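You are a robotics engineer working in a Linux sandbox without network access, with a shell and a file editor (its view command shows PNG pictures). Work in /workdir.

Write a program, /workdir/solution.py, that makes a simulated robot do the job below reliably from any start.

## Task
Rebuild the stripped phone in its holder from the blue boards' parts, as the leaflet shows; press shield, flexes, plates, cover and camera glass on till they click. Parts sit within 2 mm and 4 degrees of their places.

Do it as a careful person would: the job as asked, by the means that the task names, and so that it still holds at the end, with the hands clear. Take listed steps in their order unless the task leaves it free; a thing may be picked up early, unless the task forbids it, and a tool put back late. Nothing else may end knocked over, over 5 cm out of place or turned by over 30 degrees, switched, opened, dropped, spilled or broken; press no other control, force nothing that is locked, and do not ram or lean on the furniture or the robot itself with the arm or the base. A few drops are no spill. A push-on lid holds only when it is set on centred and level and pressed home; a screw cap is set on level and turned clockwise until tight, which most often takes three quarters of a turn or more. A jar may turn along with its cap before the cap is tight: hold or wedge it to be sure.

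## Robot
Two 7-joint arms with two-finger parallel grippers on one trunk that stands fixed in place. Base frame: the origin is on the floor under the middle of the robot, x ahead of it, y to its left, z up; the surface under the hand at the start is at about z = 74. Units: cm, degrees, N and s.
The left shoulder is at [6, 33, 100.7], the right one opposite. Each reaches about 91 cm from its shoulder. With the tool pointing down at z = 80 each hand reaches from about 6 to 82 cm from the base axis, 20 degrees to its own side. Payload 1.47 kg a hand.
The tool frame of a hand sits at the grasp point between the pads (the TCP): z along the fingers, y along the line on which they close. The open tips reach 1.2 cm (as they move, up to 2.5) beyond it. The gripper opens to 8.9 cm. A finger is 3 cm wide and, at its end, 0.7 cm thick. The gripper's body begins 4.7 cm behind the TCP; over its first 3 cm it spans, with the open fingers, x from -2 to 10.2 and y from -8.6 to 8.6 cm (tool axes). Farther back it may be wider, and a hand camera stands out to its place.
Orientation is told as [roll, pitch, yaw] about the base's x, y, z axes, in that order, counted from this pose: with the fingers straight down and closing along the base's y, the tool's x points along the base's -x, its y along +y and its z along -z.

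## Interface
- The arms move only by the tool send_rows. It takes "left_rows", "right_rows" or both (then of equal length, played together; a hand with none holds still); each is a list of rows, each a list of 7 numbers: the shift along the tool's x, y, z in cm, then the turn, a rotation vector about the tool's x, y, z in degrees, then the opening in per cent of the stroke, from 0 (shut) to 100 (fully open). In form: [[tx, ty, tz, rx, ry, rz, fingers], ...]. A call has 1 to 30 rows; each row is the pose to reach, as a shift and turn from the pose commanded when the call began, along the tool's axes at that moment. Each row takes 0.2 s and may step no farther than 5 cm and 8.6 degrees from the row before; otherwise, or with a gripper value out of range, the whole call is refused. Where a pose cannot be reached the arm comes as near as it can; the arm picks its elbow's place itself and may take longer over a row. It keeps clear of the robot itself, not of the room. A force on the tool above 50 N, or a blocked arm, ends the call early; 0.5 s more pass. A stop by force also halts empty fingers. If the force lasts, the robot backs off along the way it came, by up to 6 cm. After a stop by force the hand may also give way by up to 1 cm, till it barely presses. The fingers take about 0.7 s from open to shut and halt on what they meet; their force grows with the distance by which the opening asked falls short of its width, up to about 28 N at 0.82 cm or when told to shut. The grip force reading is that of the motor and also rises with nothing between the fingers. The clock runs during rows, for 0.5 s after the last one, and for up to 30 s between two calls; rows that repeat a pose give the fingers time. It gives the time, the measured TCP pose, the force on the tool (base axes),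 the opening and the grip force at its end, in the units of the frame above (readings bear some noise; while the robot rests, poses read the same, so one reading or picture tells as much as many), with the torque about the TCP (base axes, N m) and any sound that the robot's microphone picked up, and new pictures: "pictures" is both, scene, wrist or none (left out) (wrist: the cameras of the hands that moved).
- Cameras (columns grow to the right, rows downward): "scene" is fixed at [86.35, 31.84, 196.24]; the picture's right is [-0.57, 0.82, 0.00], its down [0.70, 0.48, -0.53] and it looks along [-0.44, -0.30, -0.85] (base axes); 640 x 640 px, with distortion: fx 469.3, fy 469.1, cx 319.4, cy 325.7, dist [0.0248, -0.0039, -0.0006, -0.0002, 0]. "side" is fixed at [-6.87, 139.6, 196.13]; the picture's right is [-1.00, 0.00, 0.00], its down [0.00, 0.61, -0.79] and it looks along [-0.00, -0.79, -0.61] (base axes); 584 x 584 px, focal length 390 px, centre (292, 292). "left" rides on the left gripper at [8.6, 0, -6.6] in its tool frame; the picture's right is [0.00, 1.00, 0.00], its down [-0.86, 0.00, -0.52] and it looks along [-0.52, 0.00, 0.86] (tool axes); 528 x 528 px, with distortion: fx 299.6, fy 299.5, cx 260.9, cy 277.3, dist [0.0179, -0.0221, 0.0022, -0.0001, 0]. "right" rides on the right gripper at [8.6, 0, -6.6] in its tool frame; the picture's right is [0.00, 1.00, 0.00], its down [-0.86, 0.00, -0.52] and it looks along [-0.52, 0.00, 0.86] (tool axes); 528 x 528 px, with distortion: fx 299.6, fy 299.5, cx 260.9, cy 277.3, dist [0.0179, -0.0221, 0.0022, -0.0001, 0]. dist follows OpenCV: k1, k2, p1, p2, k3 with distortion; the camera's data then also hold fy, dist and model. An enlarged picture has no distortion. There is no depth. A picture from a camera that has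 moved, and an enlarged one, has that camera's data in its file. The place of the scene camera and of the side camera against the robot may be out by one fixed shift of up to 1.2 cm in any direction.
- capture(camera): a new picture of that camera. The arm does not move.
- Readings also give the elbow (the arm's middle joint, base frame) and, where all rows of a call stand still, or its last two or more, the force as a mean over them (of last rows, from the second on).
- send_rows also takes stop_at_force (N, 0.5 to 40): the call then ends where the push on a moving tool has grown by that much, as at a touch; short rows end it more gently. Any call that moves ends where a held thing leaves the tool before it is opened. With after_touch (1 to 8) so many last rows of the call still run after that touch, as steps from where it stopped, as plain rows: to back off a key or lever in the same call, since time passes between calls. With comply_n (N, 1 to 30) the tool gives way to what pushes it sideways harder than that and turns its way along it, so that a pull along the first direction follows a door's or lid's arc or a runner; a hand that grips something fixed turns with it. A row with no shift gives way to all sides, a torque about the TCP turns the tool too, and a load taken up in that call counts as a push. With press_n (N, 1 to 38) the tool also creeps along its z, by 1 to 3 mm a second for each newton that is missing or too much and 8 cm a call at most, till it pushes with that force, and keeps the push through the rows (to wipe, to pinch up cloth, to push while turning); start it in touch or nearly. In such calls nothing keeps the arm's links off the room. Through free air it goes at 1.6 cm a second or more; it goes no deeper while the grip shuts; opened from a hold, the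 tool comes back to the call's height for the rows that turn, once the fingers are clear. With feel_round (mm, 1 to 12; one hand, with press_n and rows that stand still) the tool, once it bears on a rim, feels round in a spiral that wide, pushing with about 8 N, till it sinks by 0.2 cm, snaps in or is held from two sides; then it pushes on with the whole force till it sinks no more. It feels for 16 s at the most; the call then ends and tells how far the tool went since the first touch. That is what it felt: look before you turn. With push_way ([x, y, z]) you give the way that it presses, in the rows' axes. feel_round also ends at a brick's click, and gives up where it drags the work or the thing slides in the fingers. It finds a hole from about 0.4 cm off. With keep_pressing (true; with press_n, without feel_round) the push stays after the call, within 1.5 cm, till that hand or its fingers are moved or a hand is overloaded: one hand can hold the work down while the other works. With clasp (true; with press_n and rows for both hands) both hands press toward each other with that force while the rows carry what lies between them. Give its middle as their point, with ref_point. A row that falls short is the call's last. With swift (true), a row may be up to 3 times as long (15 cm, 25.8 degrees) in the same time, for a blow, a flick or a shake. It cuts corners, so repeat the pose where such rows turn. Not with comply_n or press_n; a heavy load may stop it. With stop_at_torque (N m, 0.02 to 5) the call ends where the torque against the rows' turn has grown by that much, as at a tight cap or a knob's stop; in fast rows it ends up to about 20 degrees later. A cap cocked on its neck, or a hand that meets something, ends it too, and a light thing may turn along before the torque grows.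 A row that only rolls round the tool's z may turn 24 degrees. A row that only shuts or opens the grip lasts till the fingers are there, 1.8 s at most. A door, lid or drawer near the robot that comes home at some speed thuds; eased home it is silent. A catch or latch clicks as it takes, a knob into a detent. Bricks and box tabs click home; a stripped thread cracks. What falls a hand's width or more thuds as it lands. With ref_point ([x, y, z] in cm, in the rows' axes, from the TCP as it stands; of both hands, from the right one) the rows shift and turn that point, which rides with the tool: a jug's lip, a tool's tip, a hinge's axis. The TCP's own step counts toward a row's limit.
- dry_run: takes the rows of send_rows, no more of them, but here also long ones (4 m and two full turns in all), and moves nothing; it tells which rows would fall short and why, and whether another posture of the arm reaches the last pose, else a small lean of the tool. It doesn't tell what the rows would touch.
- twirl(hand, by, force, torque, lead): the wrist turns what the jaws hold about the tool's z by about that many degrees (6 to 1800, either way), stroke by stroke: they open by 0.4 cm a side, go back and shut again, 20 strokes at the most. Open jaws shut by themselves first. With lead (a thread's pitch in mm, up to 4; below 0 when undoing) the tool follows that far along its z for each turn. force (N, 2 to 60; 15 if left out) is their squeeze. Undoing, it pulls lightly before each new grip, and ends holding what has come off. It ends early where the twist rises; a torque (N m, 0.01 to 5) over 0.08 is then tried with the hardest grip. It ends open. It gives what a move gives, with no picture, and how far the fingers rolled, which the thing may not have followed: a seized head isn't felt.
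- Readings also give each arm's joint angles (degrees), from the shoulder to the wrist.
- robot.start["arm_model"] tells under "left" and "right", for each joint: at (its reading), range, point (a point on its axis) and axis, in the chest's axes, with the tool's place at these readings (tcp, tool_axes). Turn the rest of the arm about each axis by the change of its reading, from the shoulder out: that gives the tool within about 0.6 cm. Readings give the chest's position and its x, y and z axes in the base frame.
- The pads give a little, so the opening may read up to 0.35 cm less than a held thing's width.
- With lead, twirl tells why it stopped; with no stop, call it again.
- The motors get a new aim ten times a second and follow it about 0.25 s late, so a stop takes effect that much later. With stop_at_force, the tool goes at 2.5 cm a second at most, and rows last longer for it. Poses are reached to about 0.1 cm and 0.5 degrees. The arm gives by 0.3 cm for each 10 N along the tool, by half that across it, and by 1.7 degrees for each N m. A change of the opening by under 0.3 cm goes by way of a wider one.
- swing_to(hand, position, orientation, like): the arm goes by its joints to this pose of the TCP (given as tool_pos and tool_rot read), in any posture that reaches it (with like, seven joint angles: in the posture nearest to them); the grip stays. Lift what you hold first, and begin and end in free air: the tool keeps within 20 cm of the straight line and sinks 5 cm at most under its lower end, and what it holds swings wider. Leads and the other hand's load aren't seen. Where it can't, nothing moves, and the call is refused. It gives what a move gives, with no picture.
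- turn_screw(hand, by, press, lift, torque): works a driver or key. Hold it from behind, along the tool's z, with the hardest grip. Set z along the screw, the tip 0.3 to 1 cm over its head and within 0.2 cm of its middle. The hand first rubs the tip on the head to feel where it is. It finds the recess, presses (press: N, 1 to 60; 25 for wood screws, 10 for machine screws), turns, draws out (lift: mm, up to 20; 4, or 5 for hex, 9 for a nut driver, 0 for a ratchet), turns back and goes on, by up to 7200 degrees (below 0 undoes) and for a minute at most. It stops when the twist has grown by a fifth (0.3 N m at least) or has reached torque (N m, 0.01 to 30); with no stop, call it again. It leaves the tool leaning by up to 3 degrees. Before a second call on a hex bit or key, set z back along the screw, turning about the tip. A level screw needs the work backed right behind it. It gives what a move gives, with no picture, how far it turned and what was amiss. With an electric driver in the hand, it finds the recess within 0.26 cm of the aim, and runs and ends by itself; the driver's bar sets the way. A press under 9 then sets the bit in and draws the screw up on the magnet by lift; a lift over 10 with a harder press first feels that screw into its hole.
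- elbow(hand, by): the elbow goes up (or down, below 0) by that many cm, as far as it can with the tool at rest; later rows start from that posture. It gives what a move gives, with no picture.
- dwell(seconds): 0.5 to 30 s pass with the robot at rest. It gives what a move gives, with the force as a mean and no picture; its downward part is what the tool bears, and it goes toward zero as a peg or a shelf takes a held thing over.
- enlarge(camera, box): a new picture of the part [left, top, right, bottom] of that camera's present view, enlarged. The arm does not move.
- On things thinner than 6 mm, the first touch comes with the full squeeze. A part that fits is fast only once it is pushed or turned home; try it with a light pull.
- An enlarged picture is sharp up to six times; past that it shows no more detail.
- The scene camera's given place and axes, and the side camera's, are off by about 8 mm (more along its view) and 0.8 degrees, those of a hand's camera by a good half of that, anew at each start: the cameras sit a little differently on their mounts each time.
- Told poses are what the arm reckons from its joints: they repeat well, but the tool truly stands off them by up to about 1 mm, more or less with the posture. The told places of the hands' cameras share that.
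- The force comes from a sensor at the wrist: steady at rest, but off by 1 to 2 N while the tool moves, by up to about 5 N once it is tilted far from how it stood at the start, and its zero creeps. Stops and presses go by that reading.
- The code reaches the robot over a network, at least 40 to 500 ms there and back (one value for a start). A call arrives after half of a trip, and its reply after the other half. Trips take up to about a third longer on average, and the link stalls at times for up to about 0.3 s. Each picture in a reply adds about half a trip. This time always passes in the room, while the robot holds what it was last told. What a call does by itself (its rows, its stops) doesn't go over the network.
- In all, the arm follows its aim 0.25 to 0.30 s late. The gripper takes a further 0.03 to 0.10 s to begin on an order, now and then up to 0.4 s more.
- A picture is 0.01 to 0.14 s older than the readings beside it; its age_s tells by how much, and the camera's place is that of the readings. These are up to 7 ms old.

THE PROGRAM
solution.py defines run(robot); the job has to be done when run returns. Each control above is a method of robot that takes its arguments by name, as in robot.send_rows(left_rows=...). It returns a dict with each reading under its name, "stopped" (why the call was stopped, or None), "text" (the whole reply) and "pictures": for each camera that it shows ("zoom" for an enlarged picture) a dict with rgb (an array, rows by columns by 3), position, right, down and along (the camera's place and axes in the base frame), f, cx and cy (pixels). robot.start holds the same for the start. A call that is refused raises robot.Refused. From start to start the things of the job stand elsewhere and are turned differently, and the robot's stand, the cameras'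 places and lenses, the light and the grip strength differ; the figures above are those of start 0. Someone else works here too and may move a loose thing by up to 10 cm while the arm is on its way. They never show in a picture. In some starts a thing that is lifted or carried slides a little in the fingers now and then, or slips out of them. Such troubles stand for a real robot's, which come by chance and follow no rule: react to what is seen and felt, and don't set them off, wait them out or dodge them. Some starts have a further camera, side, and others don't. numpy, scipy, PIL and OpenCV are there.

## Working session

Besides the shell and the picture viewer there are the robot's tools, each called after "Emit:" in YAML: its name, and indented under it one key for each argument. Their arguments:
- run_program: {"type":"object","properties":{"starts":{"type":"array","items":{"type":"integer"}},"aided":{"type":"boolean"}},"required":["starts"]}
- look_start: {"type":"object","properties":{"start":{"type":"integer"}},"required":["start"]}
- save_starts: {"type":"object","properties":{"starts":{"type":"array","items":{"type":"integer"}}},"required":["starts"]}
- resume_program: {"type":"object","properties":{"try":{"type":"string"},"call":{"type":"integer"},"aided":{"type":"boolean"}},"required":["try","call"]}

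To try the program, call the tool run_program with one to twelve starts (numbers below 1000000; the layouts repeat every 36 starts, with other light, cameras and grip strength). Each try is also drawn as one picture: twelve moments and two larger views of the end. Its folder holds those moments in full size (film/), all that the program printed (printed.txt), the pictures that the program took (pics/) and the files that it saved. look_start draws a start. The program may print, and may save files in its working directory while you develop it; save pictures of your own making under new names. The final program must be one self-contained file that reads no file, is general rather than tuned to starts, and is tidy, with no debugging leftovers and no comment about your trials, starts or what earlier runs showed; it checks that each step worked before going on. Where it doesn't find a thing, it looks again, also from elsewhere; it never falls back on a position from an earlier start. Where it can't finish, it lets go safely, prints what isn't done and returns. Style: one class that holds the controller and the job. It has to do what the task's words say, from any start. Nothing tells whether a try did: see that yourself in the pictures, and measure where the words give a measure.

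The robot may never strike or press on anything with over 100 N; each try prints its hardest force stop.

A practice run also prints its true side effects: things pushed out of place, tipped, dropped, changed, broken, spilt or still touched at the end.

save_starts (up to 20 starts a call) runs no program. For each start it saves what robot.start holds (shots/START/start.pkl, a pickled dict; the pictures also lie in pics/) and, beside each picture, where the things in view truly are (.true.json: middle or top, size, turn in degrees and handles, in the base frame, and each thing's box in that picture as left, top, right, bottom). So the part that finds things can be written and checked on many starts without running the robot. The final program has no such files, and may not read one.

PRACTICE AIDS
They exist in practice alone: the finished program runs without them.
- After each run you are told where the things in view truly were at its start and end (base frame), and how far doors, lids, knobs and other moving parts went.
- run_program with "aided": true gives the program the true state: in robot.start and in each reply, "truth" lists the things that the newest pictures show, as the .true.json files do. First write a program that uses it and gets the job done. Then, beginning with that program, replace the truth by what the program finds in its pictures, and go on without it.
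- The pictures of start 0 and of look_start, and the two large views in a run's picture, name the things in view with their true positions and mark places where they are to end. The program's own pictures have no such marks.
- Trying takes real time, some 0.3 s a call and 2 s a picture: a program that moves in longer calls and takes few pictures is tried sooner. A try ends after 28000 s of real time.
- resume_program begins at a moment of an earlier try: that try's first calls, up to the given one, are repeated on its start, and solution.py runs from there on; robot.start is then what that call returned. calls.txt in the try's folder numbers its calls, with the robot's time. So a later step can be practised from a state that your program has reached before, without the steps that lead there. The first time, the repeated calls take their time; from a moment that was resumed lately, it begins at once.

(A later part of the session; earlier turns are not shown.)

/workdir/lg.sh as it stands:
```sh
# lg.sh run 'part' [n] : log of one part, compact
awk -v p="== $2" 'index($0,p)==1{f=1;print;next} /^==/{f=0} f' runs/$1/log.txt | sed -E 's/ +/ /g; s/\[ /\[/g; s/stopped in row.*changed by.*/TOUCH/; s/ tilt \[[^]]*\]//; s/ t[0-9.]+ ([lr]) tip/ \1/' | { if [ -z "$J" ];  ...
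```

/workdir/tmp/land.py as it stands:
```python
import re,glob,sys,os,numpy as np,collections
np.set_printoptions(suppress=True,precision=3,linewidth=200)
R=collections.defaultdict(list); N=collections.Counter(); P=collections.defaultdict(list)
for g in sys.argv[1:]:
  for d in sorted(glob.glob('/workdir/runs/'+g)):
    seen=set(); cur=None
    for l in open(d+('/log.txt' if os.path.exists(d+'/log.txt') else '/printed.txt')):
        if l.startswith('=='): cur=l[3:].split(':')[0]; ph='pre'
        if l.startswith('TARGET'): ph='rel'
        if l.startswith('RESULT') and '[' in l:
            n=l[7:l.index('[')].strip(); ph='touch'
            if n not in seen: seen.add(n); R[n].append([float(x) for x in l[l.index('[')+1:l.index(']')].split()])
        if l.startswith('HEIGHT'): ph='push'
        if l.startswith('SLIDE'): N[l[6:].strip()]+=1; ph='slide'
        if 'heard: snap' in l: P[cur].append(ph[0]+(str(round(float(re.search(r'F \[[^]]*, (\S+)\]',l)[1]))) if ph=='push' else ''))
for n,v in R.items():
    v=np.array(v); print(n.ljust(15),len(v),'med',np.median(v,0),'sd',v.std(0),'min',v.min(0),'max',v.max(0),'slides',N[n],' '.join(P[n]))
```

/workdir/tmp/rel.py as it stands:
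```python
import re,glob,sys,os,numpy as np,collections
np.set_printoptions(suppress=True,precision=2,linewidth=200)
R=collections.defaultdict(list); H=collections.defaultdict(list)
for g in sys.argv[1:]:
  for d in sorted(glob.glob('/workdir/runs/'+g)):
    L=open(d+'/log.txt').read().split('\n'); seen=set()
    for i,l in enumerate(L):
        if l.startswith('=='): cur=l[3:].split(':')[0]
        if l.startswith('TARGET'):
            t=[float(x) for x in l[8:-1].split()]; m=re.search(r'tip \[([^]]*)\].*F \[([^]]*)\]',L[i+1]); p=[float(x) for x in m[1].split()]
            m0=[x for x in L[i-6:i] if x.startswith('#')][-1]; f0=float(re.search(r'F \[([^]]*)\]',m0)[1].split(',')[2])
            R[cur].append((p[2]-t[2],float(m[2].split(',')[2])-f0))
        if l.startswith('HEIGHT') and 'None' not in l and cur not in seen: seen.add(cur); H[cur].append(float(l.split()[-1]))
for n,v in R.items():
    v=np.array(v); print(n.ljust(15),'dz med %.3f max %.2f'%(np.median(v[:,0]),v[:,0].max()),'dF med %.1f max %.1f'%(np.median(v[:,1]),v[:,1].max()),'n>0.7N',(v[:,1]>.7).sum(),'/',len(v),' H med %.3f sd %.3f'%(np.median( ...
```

```bash
cd /workdir && sed -n 640,960p core.py; echo ------; cat dev.py; echo -----; cat mk.py m0.py ed.py
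```

```text
            self.reach(hand, tool_for(level(place) @ frame(z=1.6), 1), 1)
            height = self.touch(hand, place[2, 3], 0.4)
            self.lift(hand, 2, pace=1)
            if height is not None and abs(height - place[2, 3]) < 0.25:
                return height
        raise RuntimeError(f"the {hand} hand does not feel a surface where it is seen")

    def study(self, hand):
        """Takes the heights of a hand's board and of the phone's floor by touch, and measures the phone."""
        self.use(hand)
        self.board[hand][2, 3] = self.sound(hand, self.board[hand] @ frame(0, -9 if hand == "right" else -8))
        for part in self.parts.values():
            if part.hand == hand:
                part.pose = self.board[hand] @ frame(*part.home, PEDESTAL)
        self.reach(hand, tool_for(level(self.phone[hand]) @ frame(0.8, -0.3, 1.6), 1), 1)
        self.phone[hand] = self.measure_phone(hand, reach=0.4, spread=(0.5, 0.5, 0.3, 0.5, 0.5, 2))
        middle = self.phone[hand] @ frame(0.8, -0.3)
        self.floor[hand] = self.sound(hand, middle) - middle[2, 3]

    def seat_of(self, part):
        """The part's place in the phone's frame."""
        return self.fitted[part.seat[0]] @ frame(*part.seat[1:])

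    def goal(self, part, phone):
        """A part's seat in the phone as seen, level and at the height at which the fingers meet it."""
        doubt = (phone[2, 3] - self.phone[part.hand][2, 3]) / 2
        return level(frame(z=self.floor[part.hand] - doubt) @ phone @ self.seat_of(part))

    def near_seat(self, part):
        return apart(part.pose, self.goal(part, self.phone[part.hand])) < 1

    def holds(self, part):
        return abs(self.gap(part.hand) - part.width) < 0.2 and self.reading[part.hand + "_gripper_force"] > 2.5

    def view(self, part, pose):
        return self.look(part.hand, pose[:3, 3], part.size + 2.5)

    def measure(self, part, place, reach, spread):
        """Measures a part that should lie at a place, or else near it; returns its pose and the fit's quality."""
        shots, step = [self.view(part, place)], np.clip(12 / part.size, 1, 8)
        pose, quality = fit(shots, part.edges, place, reach, spread)
        if quality < 0.8:
            yaws = yaw_of(place) + np.arange(-30, 30, step)
            found = search(shots, part.edges, place[:3, 3] + [0, 0, part.top], 1.5, yaws, 20)[:4]
            other, better = max((fit(shots, part.edges, level(match, place[2, 3]), (0.15, 0.15, 0, 0, 0, step),
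                                     (0.3, 0.3, 0.1, 0, 0, step)) for _, match in found), key=lambda result: result[1])
            if better > quality + 0.08:
                return other, better
        return pose, quality

    def approach(self, part, place):
        """Brings the open fingers over a place and measures the part there; tells whether it is seen."""
        for _ in range(2):
            over = level(place @ frame(*part.grip), max(place[2, 3], TABLE + 1.2) + 1.6)
            if not self.reach(part.hand, tool_for(over, part.width), min(part.width + 0.7, STROKE)):
                return False
            pose, quality = self.measure(part, place, (0.5, 0.5, 0, 0, 0, 2), (1, 1, 0, 0, 0, 1))
            if quality < 0.66:
                return False
            shift, place = between(place, pose), pose
            if np.linalg.norm(shift[:2]) < 0.7 and abs(shift[5]) < 4:
                break
        part.pose = place
        return True

    def seek(self, part, place, span, turn):
        """Looks from two sides for a part within span cm and turn degrees of a place; returns likely poses, best first."""
        x, y, shots = *place[:2, 3], []
        for side in (-6, 6):
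            self.reach(part.hand, tool_for(frame(x - 8, y + side, TABLE + span, rz=-90), 0, 31), 0)
            shots.append(self.look(part.hand, [x, y, TABLE + 1], 2 * span + part.size))
        edges, step = outline(part.shapes), np.clip(12 / part.size, 1.5, 8)
        yaws = yaw_of(place) + np.arange(-turn, turn, step)
        others = [other.pose for other in self.parts.values()
                  if other is not part and other.pose is not None and other.size < 1.6 * part.size]
        found = []
        for height in TABLE + np.arange(5) * 0.5:
            matches = [level(match, height) for _, match in search(shots, edges, [x, y, height + part.top], span, yaws, 10)]
            for match in [match for match in matches if all(apart(match, other) > 0.3 for other in others)][:4]:
                flat = fit(shots, edges, match, (0.15, 0.15, 0.3, 0, 0, step), (0.3, 0.3, 0.3, 0, 0, step))
                tilted = fit(shots, edges, flat[0], (0, 0, 0.3, 25, 25, 0), (0.3, 0.3, 0.3, 15, 15, step))
                found.append(tilted if tilted[1] > flat[1] + 0.08 else flat)
        poses = []
        for pose, quality in sorted(found, key=lambda result: 0.01 * apart(result[0], place) - result[1]):
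            if quality > 0.5 and all(apart(pose, other) > 0.7 for other in poses):
                poses.append(pose)
        return poses[:3]

    def confirm(self, part, place):
        """Checks by sight and touch that a part lies at a place, and leaves the open fingers over it."""
        if not self.approach(part, place):
            return False
        if part.clicks and self.near_seat(part):
            return True
        proud = self.feel(part, part.spots[0])
        self.lift(part.hand, 1.3)
        return proud is not None and self.approach(part, frame(z=proud) @ part.pose)

    def topple(self, part):
        """Draws a part that leans on something downhill under a fingertip."""
        hand, downhill = part.hand, part.pose[2, :2] / -np.linalg.norm(part.pose[2, :2])
        half = min(np.array(part.shapes[0][2:4]) / 2 / (abs(downhill) + 1e-6))
        if self.feel(part, (*(0.3 * half * downhill), part.top)) is not None:
            here, way = self.aim[hand], level(part.pose)[:3, :2] @ downhill * (half + 0.3)
            self.move(hand, (here, 0.1, 1), (frame(*way) @ here, 0.1, 0.15), press_n=2, push_way=(-here[2, :3]).tolist())
            self.aim[hand] = self.tool(hand)
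        self.lift(hand, 2)

    def locate(self, part):
        """Finds a part that is not where it was, makes it lie flat and leaves the open fingers over it."""
        last = part.pose
        places = [(last, 8, 60), (last, 12, 180), (self.board[part.hand], 14, 180), (self.phone[part.hand], 12, 180)]
        for _ in range(7):
            if not places:
                break
            if any(self.confirm(part, pose) for pose in self.seek(part, *places.pop(0))):
                if tilt_of(part.pose) < 15 or self.near_seat(part):
                    return
                self.topple(part)
                places.insert(0, (part.pose, 8, 60))
        raise RuntimeError(f"the {part.name} is not found lying where it can be gripped")

    def pick(self, part):
        """Lifts a part from where it was measured; returns its pose in the tool's frame, or None."""
        hand, width = part.hand, part.width
        wide, squeeze = self.opening[hand], width - 0.3 if width > 0.6 else 0
        grip = tool_for(part.pose @ frame(*part.grip), width)
        self.move(hand, (frame(z=1) @ grip, wide, 1))
        for deeper in (0, 0.09, 0.18):
            target = frame(z=-deeper) @ grip
            free = self.move(hand, (frame(z=0.3) @ target, wide, 0.35), (target, wide, 0.15), stop_at_force=3)
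            if not free:
                short = self.tip(hand)[2, 3] + 0.02 - (target @ corner(width))[2, 3]
                target = frame(z=max(short, 0)) @ target
            self.move(hand, (target, wide, 1), (target, squeeze, 1))
            on_pads = self.gap(hand) > width - (0.03 if part.grip[2] < 0 else 0.06)
            if on_pads or self.clicked or not free or deeper > 0.1:
                break
            self.move(hand, (target, wide, 1))
        if self.clicked:
            squeeze = wide
            self.move(hand, (target, wide, 1))
        held = np.linalg.inv(self.tool(hand)) @ part.pose
        height = max(TABLE + 3 + 0.1 * part.size - part.pose[2, 3], 1 + 0.1 * part.size)
        self.move(hand, (frame(z=0.3) @ target, squeeze, 0.3), (frame(z=height) @ target, squeeze, 0.8))
        return held if self.holds(part) else None

    def regard(self, part, held):
        """Measures how a part sits in the fingers, which centre it; returns its pose in the tool's frame, or None."""
        if not self.holds(part):
            return None
        tool, pads, pivot = self.tool(part.hand), corner(part.width), frame(*part.grip)
        guess = tool @ pads @ frame(0, *(np.linalg.inv(pads) @ held @ pivot)[1:3, 3])
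        length, sag = part.shapes[0][2], 2 if part.width < 0.6 else 0
        pose, quality = fit([self.view(part, tool @ held)], moved(np.linalg.inv(pivot), part.edges), guess,
                            (0, 0.5, 0, 0, 0, 0.3 * length + 2 * part.twist),
                            (0.005 + 0.004 * part.twist, 0.3, 0, sag, sag / 5, 0.06 * length + part.twist))
        return np.linalg.inv(tool) @ (pose if quality > 0.5 else guess) @ np.linalg.inv(pivot)

    def release(self, part, target):
        """Opens the fingers at a tool pose, or just above it if they bear on something there."""
        hand, squeeze, ajar = part.hand, self.opening[part.hand], part.width + 0.4
        unloaded = self.load(hand)
        self.move(hand, (frame(z=0.4) @ target, squeeze, 0.4), (target, squeeze, 0.2))
        if self.load(hand) > unloaded + 0.9:
            target = frame(z=0.04 + (self.load(hand) - unloaded) / 28) @ target
            self.move(hand, (target, squeeze, 1))
        self.move(hand, (target, ajar, 1), (frame(z=1.0) @ target, ajar, 0.5), (frame(z=1.3) @ target, min(ajar + 1.5, STROKE), 1))

    def place(self, part, held):
        """Carries a part to its seat and lets it go; tells whether it got there, else notes where it may have fallen."""
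        hand, start = part.hand, part.pose
        part.pose = self.goal(part, self.phone[hand])
        hover = frame(z=1.2 - part.shapes[0][5] - 0.6 * self.seat_of(part)[2, 3]) @ part.pose @ np.linalg.inv(held)
        if not self.travel(hand, hover, self.opening[hand], 3):
            if not self.holds(part):
                here = level(self.tool(hand) @ held, start[2, 3])
                part.pose = frame(*(start - here)[:3, 3] * min(6 / (apart(start, here) + 1e-6), 1)) @ here
                return False
            if not (self.cross(hand, hover) and self.travel(hand, hover, self.opening[hand], 3)) and self.holds(part):
                raise RuntimeError(f"the {hand} hand does not get to the seat of the {part.name}")
        held = self.regard(part, held)
        if held is None:
            return False
        phone = self.measure_phone(hand, [block(self.tool(hand) @ held, part.shapes[0], 0.05)])
        drop = max(part.clear - (np.linalg.inv(held) @ corner(part.width))[2, 3], 0.02)
        self.release(part, self.goal(part, phone) @ frame(0, DRAG * part.width, drop) @ np.linalg.inv(held))
        return True

    def inspect(self, part):
        """Measures a part in the phone; returns its pose in its seat's frame, or None."""
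        phone = self.measure_phone(part.hand)
        seat, turn = phone @ self.seat_of(part), 1.5 if part.pocket else 5
        pose, quality = self.measure(part, seat @ frame(z=0.1 * part.clicks), (0.3, 0.3, 0, 0, 0, turn),
                                     (0.2, 0.2, 0.006 * part.size, 0, 0, turn))
        if quality < 0.6:
            return None
        offset = level(np.linalg.inv(seat) @ pose, 0)
        part.pose = self.goal(part, phone) @ offset
        return offset

    def feel(self, part, spot):
        """Sets the shut fingertips on a spot of a part; returns how proud it stands, or None."""
        place = part.pose @ frame(*spot)
        self.reach(part.hand, tool_for(frame(z=1) @ place, 0.1), 0.1)
        height = self.touch(part.hand, place[2, 3] + 0.15, 0.4)
        return None if height is None else height - place[2, 3]

    def slide(self, part, offset):
        """Draws a part toward its seat under a fingertip."""
        hand = part.hand
        spot = max(part.ends or part.spots, key=lambda point: np.linalg.norm(apply(offset, point) - point))
        way = part.pose[:3, :3] @ (spot - apply(offset, spot))
        if self.feel(part, spot) is not None:
            down = frame(z=-0.1) @ self.aim[hand]
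            way *= 1 + (0.08 if part.pocket else 0.02) / np.linalg.norm(way)
            self.move(hand, (down, 0.1, 1), (down, 0.1, 1), *[(frame(*way) @ down, 0.1, 0.1)] * 3)
        self.lift(hand, 1.3)
        self.lift(hand, 0, opening=STROKE)

    def press(self, part, slack):
        """Feels whether a part lies flat, and presses it if it has to click; tells whether it is home."""
        for spot in part.spots:
            proud = self.feel(part, spot)
            if part.clicks and proud is not None and -0.15 < proud < 0.25 + slack:
                self.push(part.hand)
            else:
                self.lift(part.hand, 1.3)
        return self.clicked if part.clicks else proud is not None and -0.12 - slack < proud < 0.13 + slack

    def settle(self, part):
        """Checks a part that lies under the open fingers at its seat and brings it home; tells whether it is."""
        half = np.array([*part.shapes[0][2:4], 0]) / 2
        marks = half * [[1, 1, 0], [1, -1, 0], [-1, 1, 0], [-1, -1, 0]] if part.pocket else np.array(part.ends or part.spots)
        for attempt in range(4):
            offset = self.inspect(part)
            if offset is None:
                if not self.clicked:
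                    return False
                offset = np.eye(4)
            stray, turn = abs(apply(offset, marks) - marks).max(), abs(yaw_of(offset))
            if self.clicked or stray < (0.12 if part.clicks else 0.075) + 0.01 * attempt and turn < 3.3:
                if self.press(part, 0.02 * attempt):
                    self.fitted[part.name] = self.seat_of(part) @ offset
                    return True
            elif part.eager or stray > 1 or turn > (12 if part.pocket else 3.3):
                return False
            self.slide(part, offset)
        return False

    def fit_part(self, part):
        """Picks, places and checks a part, and fetches it again where it goes astray."""
        self.use(part.hand)
        self.clicked, unchecked = False, self.fitted.pop(part.name, None) is not None
        for attempt in range(10):
            find = self.confirm if attempt else self.approach
            if attempt % 4 == 3 and not self.near_seat(part) or not find(part, part.pose):
                self.locate(part)
            if not ((unchecked or self.clicked) and self.near_seat(part)):
                held = self.pick(part)
                unchecked = held is None or not self.place(part, held)
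                if unchecked:
                    continue
            part.eager &= attempt < 5
            if self.settle(part):
                return
            unchecked = False
        raise RuntimeError(f"the {part.name} does not go home")

    def prepare(self):
        for hand in SIDE:
            self.survey(hand)
        self.active = "left"
        for hand in ("right", "left"):
            self.study(hand)

    def work(self):
        try:
            self.prepare()
            for part in self.parts.values():
                if part.under:
                    self.fit_part(self.parts[part.under])
                self.fit_part(part)
        except (RuntimeError, self.robot.Refused) as trouble:
            print("Stopped:", trouble)
        if self.active:
            self.let_go(self.active)
            self.park(self.active)
        missing = [name for name in self.parts if name not in self.fitted]
        print("Not fitted: " + ", ".join(missing) if missing else "The phone is rebuilt.")


def run(robot):
    PhoneBuilder(robot).work()
------

# ---------------- debugging harness ----------------
import pickle, base64, time, zlib
np.set_printoptions(suppress=True, linewidth=200, precision=3)
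import builtins
_log = []
def print(*a, **k):
    if not _log: _log.append(open('log.txt', 'w'))
    builtins.print(*a, file=_log[0], flush=True)
    if str(a[0]).startswith(('The phone', 'Not ', 'Stopped', '>>')): builtins.print(*a)
_fit = fit; _n = [0]; TAG = ['']
def overlay(shot, edges, pose, blocks):
    im = np.ascontiguousarray((shot.image ** 1.5 * 255).astype('u1')[..., ::-1])
    v = sight(shot, edges, pose, blocks)
    im = cv2.resize(im, None, fx=2, fy=2, interpolation=cv2.INTER_CUBIC)
    for p in v.pixels: cv2.circle(im, tuple(np.rint((p * 2 + .5) * 16).astype(int)), 20, (0, 0, 255), -1, cv2.LINE_AA, 4)
    return im
def fit(shots, edges, guess, reach, spread, blocks=()):
    pose, q = _fit(shots, edges, guess, reach, spread, blocks); _n[0] += 1
    name = f'f{_n[0]:03d}_{TAG[0]}'
    print(f'  fit {name} q={q:.2f} d={between(guess, pose)} at {pose[:3,3]} {yaw_of(pose):.2f}')
    cv2.imwrite(name + '.jpg', np.hstack([overlay(s, edges, pose, blocks) for s in shots]), [1, 88])
    ss = [{**vars(s), 'image': np.rint(s.image ** 2 * 255).astype('u1')} for s in shots]
    pickle.dump((ss, edges, guess, reach, spread, blocks, pose, q), open(name + '.pkl', 'wb'))
    return pose, q
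USUAL = ('t:', 'left_', 'right_', 'chest', 'left joints allow', 'right joints allow', 'stopped in')
class Spy:
    def __init__(s, robot, n=0): s._r = robot; s.start = robot.start; s.Refused = robot.Refused; s.n = n
    def __getattr__(s, k):
        f = getattr(s._r, k)
        def g(**kw):
            r = f(**kw); s.n += 1
            if k in ('capture', 'enlarge'): return r
            h = kw.get('hand') or ('left' if 'left_rows' in kw else 'right')
            o = Record(reading=r); T = PhoneBuilder.tool(o, h) @ corner(r[h + '_finger_gap'])
            e = between(level(T), T)[3:5]
            print(f"#{s.n} t{r['t']} {h[0]} tip {T[:3,3]} yaw {yaw_of(T):.1f} tilt {e.round(1)} gap {r[h+'_finger_gap']} {r[h+'_gripper_force']}N F {r[h+'_ft_force']} E {np.rint(r[h+'_elbow']).astype(int)} J {np.rint(r[h+'_joint angles']).astype(int)}", str(r['stopped'] or '')[:75], *[l[:260] for l in r['text'].split('\n') if l and not l.strip().startswith(USUAL+('hardest','stops so')) and 'joints allow' not in l])
            return r
        return g
KEEP = ('aim', 'opening', 'mount', 'correction', 'phone', 'floor', 'board', 'fitted', 'active')
class Dev(PhoneBuilder):
    def __init__(s, robot):
        st = pickle.loads(zlib.decompress(base64.b64decode(STATE))) if STATE else None
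        spy = Spy(robot, st['n'] if st else 0)
        if st: spy.start = {**robot.start, 'pictures': {h: {**p, 'rgb': np.zeros((528, 528, 3), 'u1')} for h, p in st['lens'].items()}}
        super().__init__(spy)
        if st:
            for k, v in st['vars'].items(): setattr(s, k, v)
            for n, p in st['poses'].items(): s.parts[n].pose = p
    def save(s, name):
        st = dict(n=s.robot.n, vars={k: v for k, v in vars(s).items() if k not in ('robot', 'reading', 'parts')}, poses={n: p.pose for n, p in s.parts.items()},
                  lens={h: {k: v for k, v in s.robot.start['pictures'][h].items() if k != 'rgb'} for h in SIDE})
        pickle.dump(st, open(f'state_{s.robot.n:03d}.pkl', 'wb')); print(f'== {name}: state {s.robot.n} t={s.reading["t"]}')
    def fit_part(s, part):
        s.save(part.name); TAG[0] = part.name.replace(' ', '_'); return super().fit_part(part)
    def inspect(s, part, *a, **k):
        r = super().inspect(part, *a, **k); print('RESULT', part.name, None if r is None else between(np.eye(4), r)[[0, 1, 5]]); return r
    def feel(s, part, *a, **k):
        r = super().feel(part, *a, **k); print('HEIGHT', part.name, r if r is None else round(r, 3)); return r
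    def slide(s, part, *a, **k):
        print('SLIDE', part.name); return super().slide(part, *a, **k)
    def pick(s, part, *a, **k):
        r = super().pick(part, *a, **k); print('GRIP', part.name, None if r is None else (np.linalg.inv(r) @ corner(part.width))[:3, 3]); return r
    def seek(s, part, place, *a):
        r = super().seek(part, place, *a); print('SEEK', part.name, place[:3, 3], a, [(p[:3, 3].round(2).tolist(), round(yaw_of(p)), round(tilt_of(p))) for p in r]); s.truth(part); return r
    def truth(s, part):
        key = {'battery': 'slim battery', 'dock plate': 'dock cover', 'board plate': 'board cover'}.get(part.name, part.name)
        for t in s.reading.get('truth') or []:
            if key in t['name']: print('TRUTH', t.get('centre'), t.get('yaw'), t.get('tilt'))
    def topple(s, part):
        print('TOPPLE', round(tilt_of(part.pose))); return super().topple(part)
    def release(s, part, target):
        print('TARGET', (target @ corner(part.width))[:3, 3]); return super().release(part, target)
    def snap(s, hand, point, size, name):
        sh = s.look(hand, point, size); cv2.imwrite(name + '.png', (sh.image ** 1.5 * 255).astype('u1')[..., ::-1]); return sh
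-----
# python3 mk.py            -> final program
# python3 mk.py main.py [state.pkl] -> debug build with that run()
import sys,base64,zlib
s=open('core.py').read()
if len(sys.argv)>1:
    st=base64.b64encode(zlib.compress(open(sys.argv[2],'rb').read())).decode() if len(sys.argv)>2 else ''
    s+=f'\nSTATE={st!r}\n'+open('dev.py').read()+'\n'+open(sys.argv[1]).read()
open('solution.py','w').write(s); compile(s,'solution.py','exec')
def run(robot):
    b=Dev(robot); b.work(); b.save('end')
# tiny edit helper: rep(old,new), method(name,text)
import re
S={'s':open('/workdir/core.py').read()}
def rep(a,b):
    assert S['s'].count(a)==1,(S['s'].count(a),a); S['s']=S['s'].replace(a,b)
def method(name,text,indent='    '):
    s=S['s']; m=re.search(r'^'+indent+r'def '+name+r'\(',s,re.M); assert m,name
    e=re.compile(r'^\n+(?=('+indent+r'(def |# |@))|def |class )',re.M).search(s,m.end())
    S['s']=s[:m.start()]+(text.strip('\n')+'\n' if text else '')+s[e.start()+(0 if text else 1):]
def save(): open('/workdir/core.py','w').write(S['s']); compile(S['s'],'core','exec')
```

```bash
cd /workdir && ls runs | tail -20; python3 tmp/land.py '024_*'; python3 tmp/rel.py '024_*' | tail -40; ./lg.sh 024_start60 'coin motor' | head -20; ./lg.sh 024_start37 'coin motor' | head -20
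```

```text
022_start19
022_start20
023_start21
023_start22
023_start23
023_start24
023_start25
023_start26
023_start27
023_start28
023_start29
023_start30
023_start31
023_start34
024_start37
024_start42
024_start59
024_start60
024_start61
024_start63
main board      6 med [ 0.002 -0.001  0.08 ] sd [0.012 0.013 0.137] min [-0.01  -0.031 -0.113] max [0.024 0.008 0.27 ] slides 0 
dock board      6 med [ 0.009  0.013 -0.043] sd [0.073 0.015 0.302] min [-0.015 -0.019 -0.742] max [0.195 0.031 0.109] slides 1 
front camera    6 med [ 0.006  0.003 -0.199] sd [0.016 0.016 0.365] min [-0.032 -0.025 -0.685] max [0.014 0.025 0.47 ] slides 0 
ear speaker     6 med [ 0.009 -0.014 -0.331] sd [0.018 0.023 0.412] min [-0.018 -0.047 -0.807] max [0.036 0.018 0.297] slides 0 
wide camera     6 med [ 0.017  0.011 -0.03 ] sd [0.012 0.03  0.221] min [-0.01  -0.045 -0.567] max [0.025 0.039 0.11 ] slides 0 
main camera     6 med [-0.001  0.026  0.21 ] sd [0.018 0.009 0.467] min [-0.025  0.012 -0.248] max [0.026 0.039 1.152] slides 0 
coin motor      4 med [ 0.011 -0.009  0.   ] sd [0.192 0.185 4.331] min [-0.007 -0.427  0.   ] max [ 0.448  0.013 10.001] slides 4 
headphone jack  4 med [-0.011 -0.019  0.87 ] sd [0.017 0.028 1.359] min [-0.022 -0.052 -1.647] max [0.022 0.011 2.059] slides 0 
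speaker box     4 med [ 0.025 -0.009  0.252] sd [0.022 0.022 0.264] min [-0.022 -0.036  0.085] max [0.032 0.018 0.786] slides 0 
battery         4 med [0.032 0.025 0.129] sd [0.014 0.02  0.334] min [ 0.022 -0.017 -0.608] max [0.06  0.033 0.213] slides 1 
chip shield     4 med [0.019 0.038 0.026] sd [0.007 0.008 1.529] min [ 0.013  0.022 -0.165] max [0.033 0.044 3.486] slides 0 t t t t
charging coil   4 med [0.035 0.022 0.131] sd [0.021 0.018 0.097] min [-0.002  0.015  0.087] max [0.054 0.06  0.325] slides 0 
battery flex    4 med [-0.007  0.007  0.011] sd [0.008 0.028 0.379] min [-0.02  -0.024 -0.106] max [-0.     0.055  0.841] slides 0 t t t t
long flex       4 med [ 0.005  0.003 -0.073] sd [0.006 0.017 0.422] min [ 0.004 -0.02  -0.476] max [0.018 0.023 0.65 ] slides 0 p14 p14 p14 p13
dock plate      4 med [-0.007  0.026 -0.2  ] sd [0.028 0.015 0.461] min [-0.043 -0.    -1.02 ] max [0.02  0.041 0.191] slides 0 t p6 t t
board plate     4 med [ 0.003 -0.07   1.074] sd [0.009 0.013 0.89 ] min [-0.016 -0.078 -0.745] max [ 0.009 -0.043  1.6  ] slides 0 t t t t
back cover      3 med [ 0.021  0.008 -0.009] sd [0.053 0.007 0.103] min [-0.039  0.003 -0.047] max [0.091 0.02  0.189] slides 0 p6 p5 p6
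camera glass    3 med [ 0.005 -0.004 -0.156] sd [0.013 0.036 1.649] min [-0.004 -0.06  -0.224] max [0.026 0.027 3.307] slides 0 t t t
main board      dz med 0.009 max 0.06 dF med 0.5 max 1.6 n>0.7N 2 / 6  H med 0.022 sd 0.030
dock board      dz med 0.019 max 0.03 dF med 0.2 max 0.4 n>0.7N 0 / 6  H med 0.021 sd 0.065
front camera    dz med 0.011 max 0.02 dF med 0.2 max 1.2 n>0.7N 1 / 6  H med 0.046 sd 0.028
ear speaker     dz med 0.019 max 0.03 dF med 0.2 max 1.2 n>0.7N 1 / 6  H med 0.055 sd 0.027
wide camera     dz med 0.036 max 0.09 dF med 0.5 max 1.5 n>0.7N 3 / 6  H med 0.050 sd 0.028
main camera     dz med 0.028 max 0.05 dF med 0.1 max 0.6 n>0.7N 0 / 6  H med 0.068 sd 0.043
coin motor      dz med -0.003 max 0.02 dF med 0.4 max 0.9 n>0.7N 1 / 5  H med 0.049 sd 0.069
headphone jack  dz med 0.005 max 0.02 dF med 0.4 max 0.6 n>0.7N 0 / 4  H med 0.018 sd 0.010
speaker box     dz med 0.006 max 0.02 dF med 0.4 max 0.4 n>0.7N 0 / 4  H med 0.022 sd 0.009
battery         dz med 0.018 max 0.09 dF med 0.6 max 1.7 n>0.7N 1 / 4  H med 0.005 sd 0.016
chip shield     dz med 0.025 max 0.06 dF med 0.6 max 1.1 n>0.7N 1 / 5  H med 0.080 sd 0.030
charging coil   dz med -0.001 max 0.01 dF med 0.1 max 0.2 n>0.7N 0 / 4  H med 0.029 sd 0.014
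battery flex    dz med 0.029 max 0.03 dF med 0.3 max 0.4 n>0.7N 0 / 4  H med 0.027 sd 0.015
long flex       dz med 0.018 max 0.05 dF med -0.1 max 0.1 n>0.7N 0 / 4  H med 0.028 sd 0.016
dock plate      dz med 0.012 max 0.02 dF med 0.2 max 0.3 n>0.7N 0 / 4  H med 0.059 sd 0.032
board plate     dz med -0.010 max 0.03 dF med 0.2 max 0.4 n>0.7N 0 / 4  H med 0.044 sd 0.015
back cover      dz med -0.005 max 0.03 dF med 0.0 max 0.2 n>0.7N 0 / 3  H med 0.100 sd 0.008
camera glass    dz med 0.002 max 0.03 dF med 0.3 max 0.4 n>0.7N 0 / 4  H med 0.104 sd 0.021
== coin motor: state 166 t=213.2
#167 l [76.502 4.264 85.029] yaw -89.4 gap 0.0 23.0N F [0.1, -0.3, -0.1] 
#168 l [54.019 30.071 90.039] yaw -90.1 gap 0.0 22.9N F [0.2, -0.2, -0.4] 
#169 r [58.852 -23.424 84.269] yaw -103.9 gap 0.0 18.6N F [0.7, 0.5, -0.4] 
#170 r [58.861 -23.491 76.937] yaw -103.9 gap 1.68 0.1N F [0.0, 0.5, -0.1] 
#171 r [58.847 -23.476 76.956] yaw -103.9 gap 1.68 0.0N F [0.3, 0.2, -0.2] 
 fit f039_coin_motor q=1.00 d=[0.108 0.153 0. 0. 0. 0. ] at [59.014 -23.577 75.333] -104.03
#173 r [59.041 -23.641 76.387] yaw -103.9 gap 1.68 0.0N F [0.1, 0.3, 0.0] 
#174 r [59.006 -23.65 75.396] yaw -103.9 gap 1.68 0.0N F [0.2, 0.3, 0.1] 
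#175 r [59.017 -23.641 75.397] yaw -103.9 gap 0.65 0.0N F [0.6, 0.0, -0.4] stopped in row 2 (right hand): the held thing left the tool; the commanded 
#176 r [59.027 -23.656 75.366] yaw -103.9 gap 1.73 0.1N F [0.3, -0.2, 0.0] 
#177 r [59.017 -23.646 75.286] yaw -103.9 gap 1.73 0.1N F [0.2, 0.2, -0.2] 
#178 r [58.997 -23.651 75.297] yaw -103.9 gap 0.65 0.1N F [0.3, 0.4, -0.2] 
#179 r [59.017 -23.656 75.276] yaw -103.9 gap 1.63 0.1N F [0.6, 0.5, -0.2] 
#180 r [58.997 -23.636 75.176] yaw -103.9 gap 1.63 0.0N F [0.6, 0.2, 0.0] 
#181 r [58.98 -23.597 75.194] yaw -103.8 gap 0.72 0.6N F [0.5, 0.8, 0.0] 
#182 r [58.919 -23.611 76.944] yaw -103.9 gap 0.72 0.1N F [0.6, 0.4, -0.8] 
GRIP coin motor None
#183 r [58.937 -23.626 76.926] yaw -103.9 gap 1.73 0.1N F [0.6, 0.2, -0.8] 
#184 r [59.007 -23.686 76.906] yaw -103.9 gap 1.73 0.1N F [0.2, 0.0, -0.2] 
== coin motor: state 171 t=253.5
#172 l [71.508 14.17 84.965] yaw -90.2 gap 0.0 18.9N F [0.2, 0.2, -1.2] 
#173 l [54.014 29.984 89.949] yaw -89.8 gap 0.0 18.6N F [0.0, 0.0, -0.8] 
#174 r [53.836 -14.918 84.174] yaw -116.2 gap 0.0 16.5N F [0.0, -1.1, 0.2] 
#175 r [53.836 -15.054 76.903] yaw -116.3 gap 1.67 0.1N F [0.2, -1.3, 0.0] 
#176 r [53.826 -15.054 76.913] yaw -116.3 gap 1.67 0.2N F [0.0, -1.2, 0.1] 
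 fit f039_coin_motor q=1.00 d=[0.014 0.005 0. 0. 0. 0. ] at [53.849 -15.043 75.334] -116.29
#178 r [53.854 -15.057 76.403] yaw -116.3 gap 1.67 0.1N F [0.0, -1.2, 0.4] 
#179 r [53.824 -15.057 75.363] yaw -116.3 gap 1.67 0.0N F [0.1, -1.2, 0.6] 
#180 r [53.817 -15.04 75.403] yaw -116.3 gap 1.01 12.7N F [0.1, -1.2, 0.5] 
#181 r [53.817 -15.04 77.183] yaw -116.3 gap 1.01 12.8N F [0.3, -1.1, 0.1] 
GRIP coin motor [0.011 -0.03 0.069]
#182 r [56.849 -11.749 77.063] yaw -111.8 gap 0.68 0.1N F [0.1, -1.1, 0.4] stopped in row 3 (right hand): the held thing left the tool; the commanded 
#183 r [53.776 -15.14 76.913] yaw -111.8 gap 1.67 0.2N F [-0.1, -0.9, 0.7] 
#184 r [53.885 -15.111 76.923] yaw -111.9 gap 1.67 0.1N F [-0.3, -1.0, 0.2] 
 fit f040_coin_motor q=0.45 d=[0.078 0.078 0. 0. 0. 0. ] at [53.893 -15.145 75.334] -111.76
 fit f041_coin_motor q=0.57 d=[0.013 -0.002 -0.035 0. 0. 0.001] at [53.891 -15.154 75.299] -117.76
 fit f042_coin_motor q=0.03 d=[0.01 -0.02 -0. 0. 0. -0. ] at [54.779 -15.884 75.334] -141.76
 fit f043_coin_motor q=0.00 d=[0. 0. 0. 0. 0. 0.] at [55.299 -15.043 75.334] -141.76
 fit f044_coin_motor q=0.00 d=[0. 0. 0. 0. 0. -0.] at [53.999 -13.843 75.334] -141.76
```

```bash
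cd /workdir; cat tmp/ik3.py; cat lg.sh
```

```text
exec(open('/workdir/tmp/ik1.py').read().split("if __name__")[0])
b=PhoneBuilder(Record(start=S))
ls=least_squares
def g(*a,**k):
    r=ls(*a,**k); print('    ',r.x.round(),round(r.cost,2)); return r
least_squares=g
for z in (76.9,84.3): print(np.round(b.posture('right',tool_for(frame(75.2,-8.75,z,rz=-65.8),.32))))
# lg.sh run 'part' [n] : log of one part, compact
awk -v p="== $2" 'index($0,p)==1{f=1;print;next} /^==/{f=0} f' runs/$1/log.txt | sed -E 's/ +/ /g; s/\[ /\[/g; s/stopped in row.*changed by.*/TOUCH/; s/ tilt \[[^]]*\]//; s/ t[0-9.]+ ([lr]) tip/ \1/' | { if [ -z "$J" ]; then sed -E 's/ E \[.*J \[[^]]*\]//'; else cat; fi; } | cut -c1-${W:-190}
```

```bash
cd /workdir && for r in runs/023_* runs/024_*; do n=$(basename $r); echo "-- $n"; ./lg.sh $n 'coin motor' | grep -B3 -m1 GRIP | cut -c1-100 | tail -3;  ./lg.sh $n 'coin motor' | grep -E "RESULT|SLIDE|HEIGHT" | tr '\n' ';' | sed 's/coin motor //g' | cut -c1-250; echo;  ./lg.sh $n 'headphone jack' | grep -B1 -m1 GRIP | head -1| cut -c1-100; done
```

```text
-- 023_start21
#160 r [57.237 -25.513 75.375] yaw -105.3 gap 0.99 16.7N F [-1.3, -0.1, 1.6] 
#161 r [57.227 -25.523 77.155] yaw -105.3 gap 0.99 16.0N F [-1.6, 0.1, 1.6] 
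GRIP coin motor [0.019 0.008 0.082]
RESULT [-0.006 0.02 0. ];HEIGHT 0.02;

#180 r [56.164 -29.339 77.312] yaw -105.5 gap 1.09 7.4N F [-1.8, -0.2, 1.5] 
-- 023_start22
#166 r [54.968 -15.975 75.415] yaw -98.4 gap 1.0 12.0N F [0.3, -0.2, -0.4] 
#167 r [54.883 -16.015 77.103] yaw -98.4 gap 1.0 12.0N F [0.0, -0.1, -0.5] 
GRIP coin motor [-0.016 0.039 0.092]
RESULT [-0.011 -0.018 0. ];HEIGHT 0.12;

#186 r [54.345 -19.95 77.383] yaw -98.7 gap 1.11 6.1N F [0.1, 0.0, -0.5] 
-- 023_start23
#330 r [55.178 -18.412 75.392] yaw -102.9 gap 1.0 17.7N F [-0.1, -0.2, 0.8] 
#331 r [55.178 -18.402 77.142] yaw -102.9 gap 1.0 18.0N F [0.6, -0.3, 0.6] 
GRIP coin motor [-0.007 -0.049 0.078]
RESULT [0.029 -0.023 0. ];HEIGHT 0.038;

#350 r [54.285 -22.301 77.335] yaw -103.6 gap 1.07 11.2N F [0.3, 0.1, 0.5] 
-- 023_start24
#166 r [59.026 -23.589 75.308] yaw -104.2 gap 1.01 16.7N F [0.3, 0.7, 1.0] 
#167 r [59.012 -23.598 77.137] yaw -104.2 gap 1.01 16.7N F [0.9, 0.4, 0.2] 
GRIP coin motor [-0.018 -0.004 0.035]
RESULT [0.026 0.021 0. ];HEIGHT 0.045;

#186 r [57.99 -27.452 77.368] yaw -104.4 gap 1.12 7.6N F [0.9, 0.2, 0.9] 
-- 023_start25
#198 r [59.22 -26.817 75.313] yaw -65.9 gap 1.0 17.1N F [0.3, 0.3, 1.4] 
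#199 r [59.189 -26.786 77.213] yaw -65.8 gap 1.0 17.0N F [0.2, 0.4, 0.9] 
GRIP coin motor [-0.011 0.006 0.017]
RESULT [-0.006 0.001 0. ];HEIGHT -0.003;

#218 r [60.821 -30.552 77.313] yaw -66.1 gap 1.11 7.5N F [0.0, 0.0, 1.0] 
-- 023_start26
#160 r [60.844 -16.51 75.394] yaw -88.9 gap 1.01 17.4N F [0.1, -0.5, 0.1] 
#161 r [60.834 -16.54 77.124] yaw -88.9 gap 1.01 17.3N F [-0.1, -0.2, 0.3] 
GRIP coin motor [-0.049 -0.004 0.088]
RESULT [0.003 0.012 0. ];HEIGHT 0.059;

#180 r [60.966 -20.529 77.382] yaw -89.1 gap 1.09 8.0N F [0.6, -0.3, 0.3] 
-- 023_start27
#168 r [56.043 -32.066 75.307] yaw -85.9 gap 1.0 13.9N F [0.4, -0.8, 2.4] 
#169 r [56.018 -32.057 77.086] yaw -85.9 gap 1.0 13.9N F [0.5, -0.8, 2.2] 
GRIP coin motor [-0.001 0.013 0.044]
RESULT [-0.086 -0.035 0. ];SLIDE coin motor;HEIGHT 0.074;RESULT [0.039 0.001 0. ];HEIGHT 0.195;SLIDE coin motor;HEIGHT 0.185;RESULT [-0.039 -0.032 0. ];HEIGHT 0.193;SLIDE coin motor;HEIGHT 0.183;RESULT [0.041 0.014 0. ];HEIGHT 0.172;SLIDE coin motor;

#232 r [56.269 -36.021 77.341] yaw -86.0 gap 1.08 9.6N F [0.5, -0.9, 2.3] 
-- 023_start28
#168 r [54.473 -19.296 75.365] yaw -101.2 gap 1.0 16.8N F [-0.4, 0.1, -0.2] 
#169 r [54.438 -19.285 77.103] yaw -101.2 gap 1.0 16.3N F [-0.3, 0.1, -0.5] 
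GRIP coin motor [-0.003 0.021 0.07 ]
RESULT [0.043 -0. 0. ];HEIGHT 0.084;

#188 r [53.681 -23.214 77.351] yaw -101.3 gap 1.09 8.1N F [-0.2, 0.1, -0.3] 
-- 023_start29
#191 r [62.165 -19.506 75.314] yaw -103.9 gap 1.01 15.8N F [0.0, 0.3, -0.1] 
#192 r [62.08 -19.615 77.143] yaw -103.9 gap 1.01 15.9N F [0.0, 0.1, -0.2] 
GRIP coin motor [-0.061 0.033 0.019]
RESULT [-0.003 -0.002 0. ];HEIGHT 0.011;

#211 r [61.138 -23.499 77.374] yaw -104.3 gap 1.08 7.5N F [-0.2, 0.2, 0.1] 
-- 023_start30
#160 r [56.744 -14.219 75.363] yaw -111.5 gap 1.01 16.2N F [-0.2, 0.1, 0.3] 
#161 r [56.754 -14.179 77.213] yaw -111.5 gap 1.01 16.5N F [-0.3, -0.1, 0.1] 
GRIP coin motor [0.013 -0.027 0.06 ]
RESULT [0.033 0.031 0. ];HEIGHT 0.002;

#180 r [55.335 -17.92 77.381] yaw -111.5 gap 1.08 8.1N F [0.1, 0.0, -0.1] 
-- 023_start31
#160 r [51.398 -19.412 75.402] yaw -97.6 gap 0.99 12.0N F [0.5, -0.1, 0.1] 
#161 r [51.348 -19.442 77.172] yaw -97.6 gap 0.99 12.7N F [0.5, -0.2, -0.1] 
GRIP coin motor [-0.024 0.051 0.086]
RESULT [0.022 -0.02 0. ];HEIGHT 0.064;

#180 r [50.811 -23.345 77.401] yaw -98.0 gap 1.13 7.9N F [0.5, -0.2, -0.1] 
-- 023_start34
#168 r [55.994 -29.522 75.352] yaw -87.7 gap 1.0 16.5N F [0.1, 0.3, -0.3] 
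#169 r [56.004 -29.512 77.142] yaw -87.7 gap 1.0 16.3N F [0.4, 0.1, -0.6] 
GRIP coin motor [0.02 -0.004 0.048]
RESULT [0.012 0.004 0. ];HEIGHT 0.032;

#188 r [56.096 -33.512 77.373] yaw -87.7 gap 1.08 14.3N F [0.4, -0.2, -0.4] 
-- 024_start37
#180 r [53.817 -15.04 75.403] yaw -116.3 gap 1.01 12.7N F [0.1, -1.2, 0.5] 
#181 r [53.817 -15.04 77.183] yaw -116.3 gap 1.01 12.8N F [0.3, -1.1, 0.1] 
GRIP coin motor [0.011 -0.03 0.069]

-- 024_start42
#185 r [58.778 -23.123 75.396] yaw -70.2 gap 1.0 14.2N F [0.0, 0.1, -0.2] 
#186 r [58.759 -23.114 77.126] yaw -70.3 gap 1.0 14.0N F [-0.2, 0.2, -0.6] 
GRIP coin motor [0.006 0.031 0.042]
RESULT [-0.007 0.002 0. ];HEIGHT 0.035;

#207 r [60.073 -26.911 77.372] yaw -70.7 gap 1.07 9.1N F [-0.2, 0.3, -0.2] 
-- 024_start59
#176 r [55.119 -18.431 75.305] yaw -103.1 gap 1.01 16.7N F [0.5, -0.4, 0.1] 
#177 r [55.139 -18.441 77.115] yaw -103.1 gap 1.01 16.8N F [0.4, -0.1, 0.2] 
GRIP coin motor [0.004 -0.019 0.053]
RESULT [0.448 -0.427 10.001];SLIDE coin motor;HEIGHT 0.201;RESULT [0.02 -0.151 -0. ];SLIDE coin motor;HEIGHT 0.15;RESULT [0.042 -0.155 -0. ];SLIDE coin motor;HEIGHT 0.092;RESULT [0.042 -0.181 -0. ];SLIDE coin motor;HEIGHT 0.105;HEIGHT 0.075;RESULT [0

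#250 r [54.246 -22.34 77.333] yaw -102.8 gap 1.12 8.6N F [0.3, -0.4, 0.1] 
-- 024_start60
#181 r [58.98 -23.597 75.194] yaw -103.8 gap 0.72 0.6N F [0.5, 0.8, 0.0] 
#182 r [58.919 -23.611 76.944] yaw -103.9 gap 0.72 0.1N F [0.6, 0.4, -0.8] 
GRIP coin motor None

-- 024_start61
#205 r [59.195 -26.805 75.356] yaw -65.7 gap 1.0 11.7N F [-1.6, 1.1, 1.5] 
#206 r [59.196 -26.776 77.126] yaw -65.8 gap 1.0 11.6N F [-1.7, 1.1, 1.6] 
GRIP coin motor [0.001 -0.021 0.043]
RESULT [0.023 0.013 0. ];HEIGHT 0.033;

#227 r [60.863 -30.498 77.32 ] yaw -66.1 gap 1.12 5.8N F [-1.5, 1.1, 1.6] 
-- 024_start63
#177 r [56.062 -31.995 75.344] yaw -85.8 gap 1.01 16.0N F [0.1, -0.1, 0.7] 
#178 r [56.092 -32.045 77.134] yaw -85.8 gap 1.01 17.1N F [0.2, -0.3, 0.6] 
GRIP coin motor [-0.024 -0.009 0.059]
RESULT [-0.001 -0.02 0. ];HEIGHT 0.062;

#199 r [56.37 -36.007 77.392] yaw -85.9 gap 1.07 7.0N F [0.0, -0.4, 0.6] 
```

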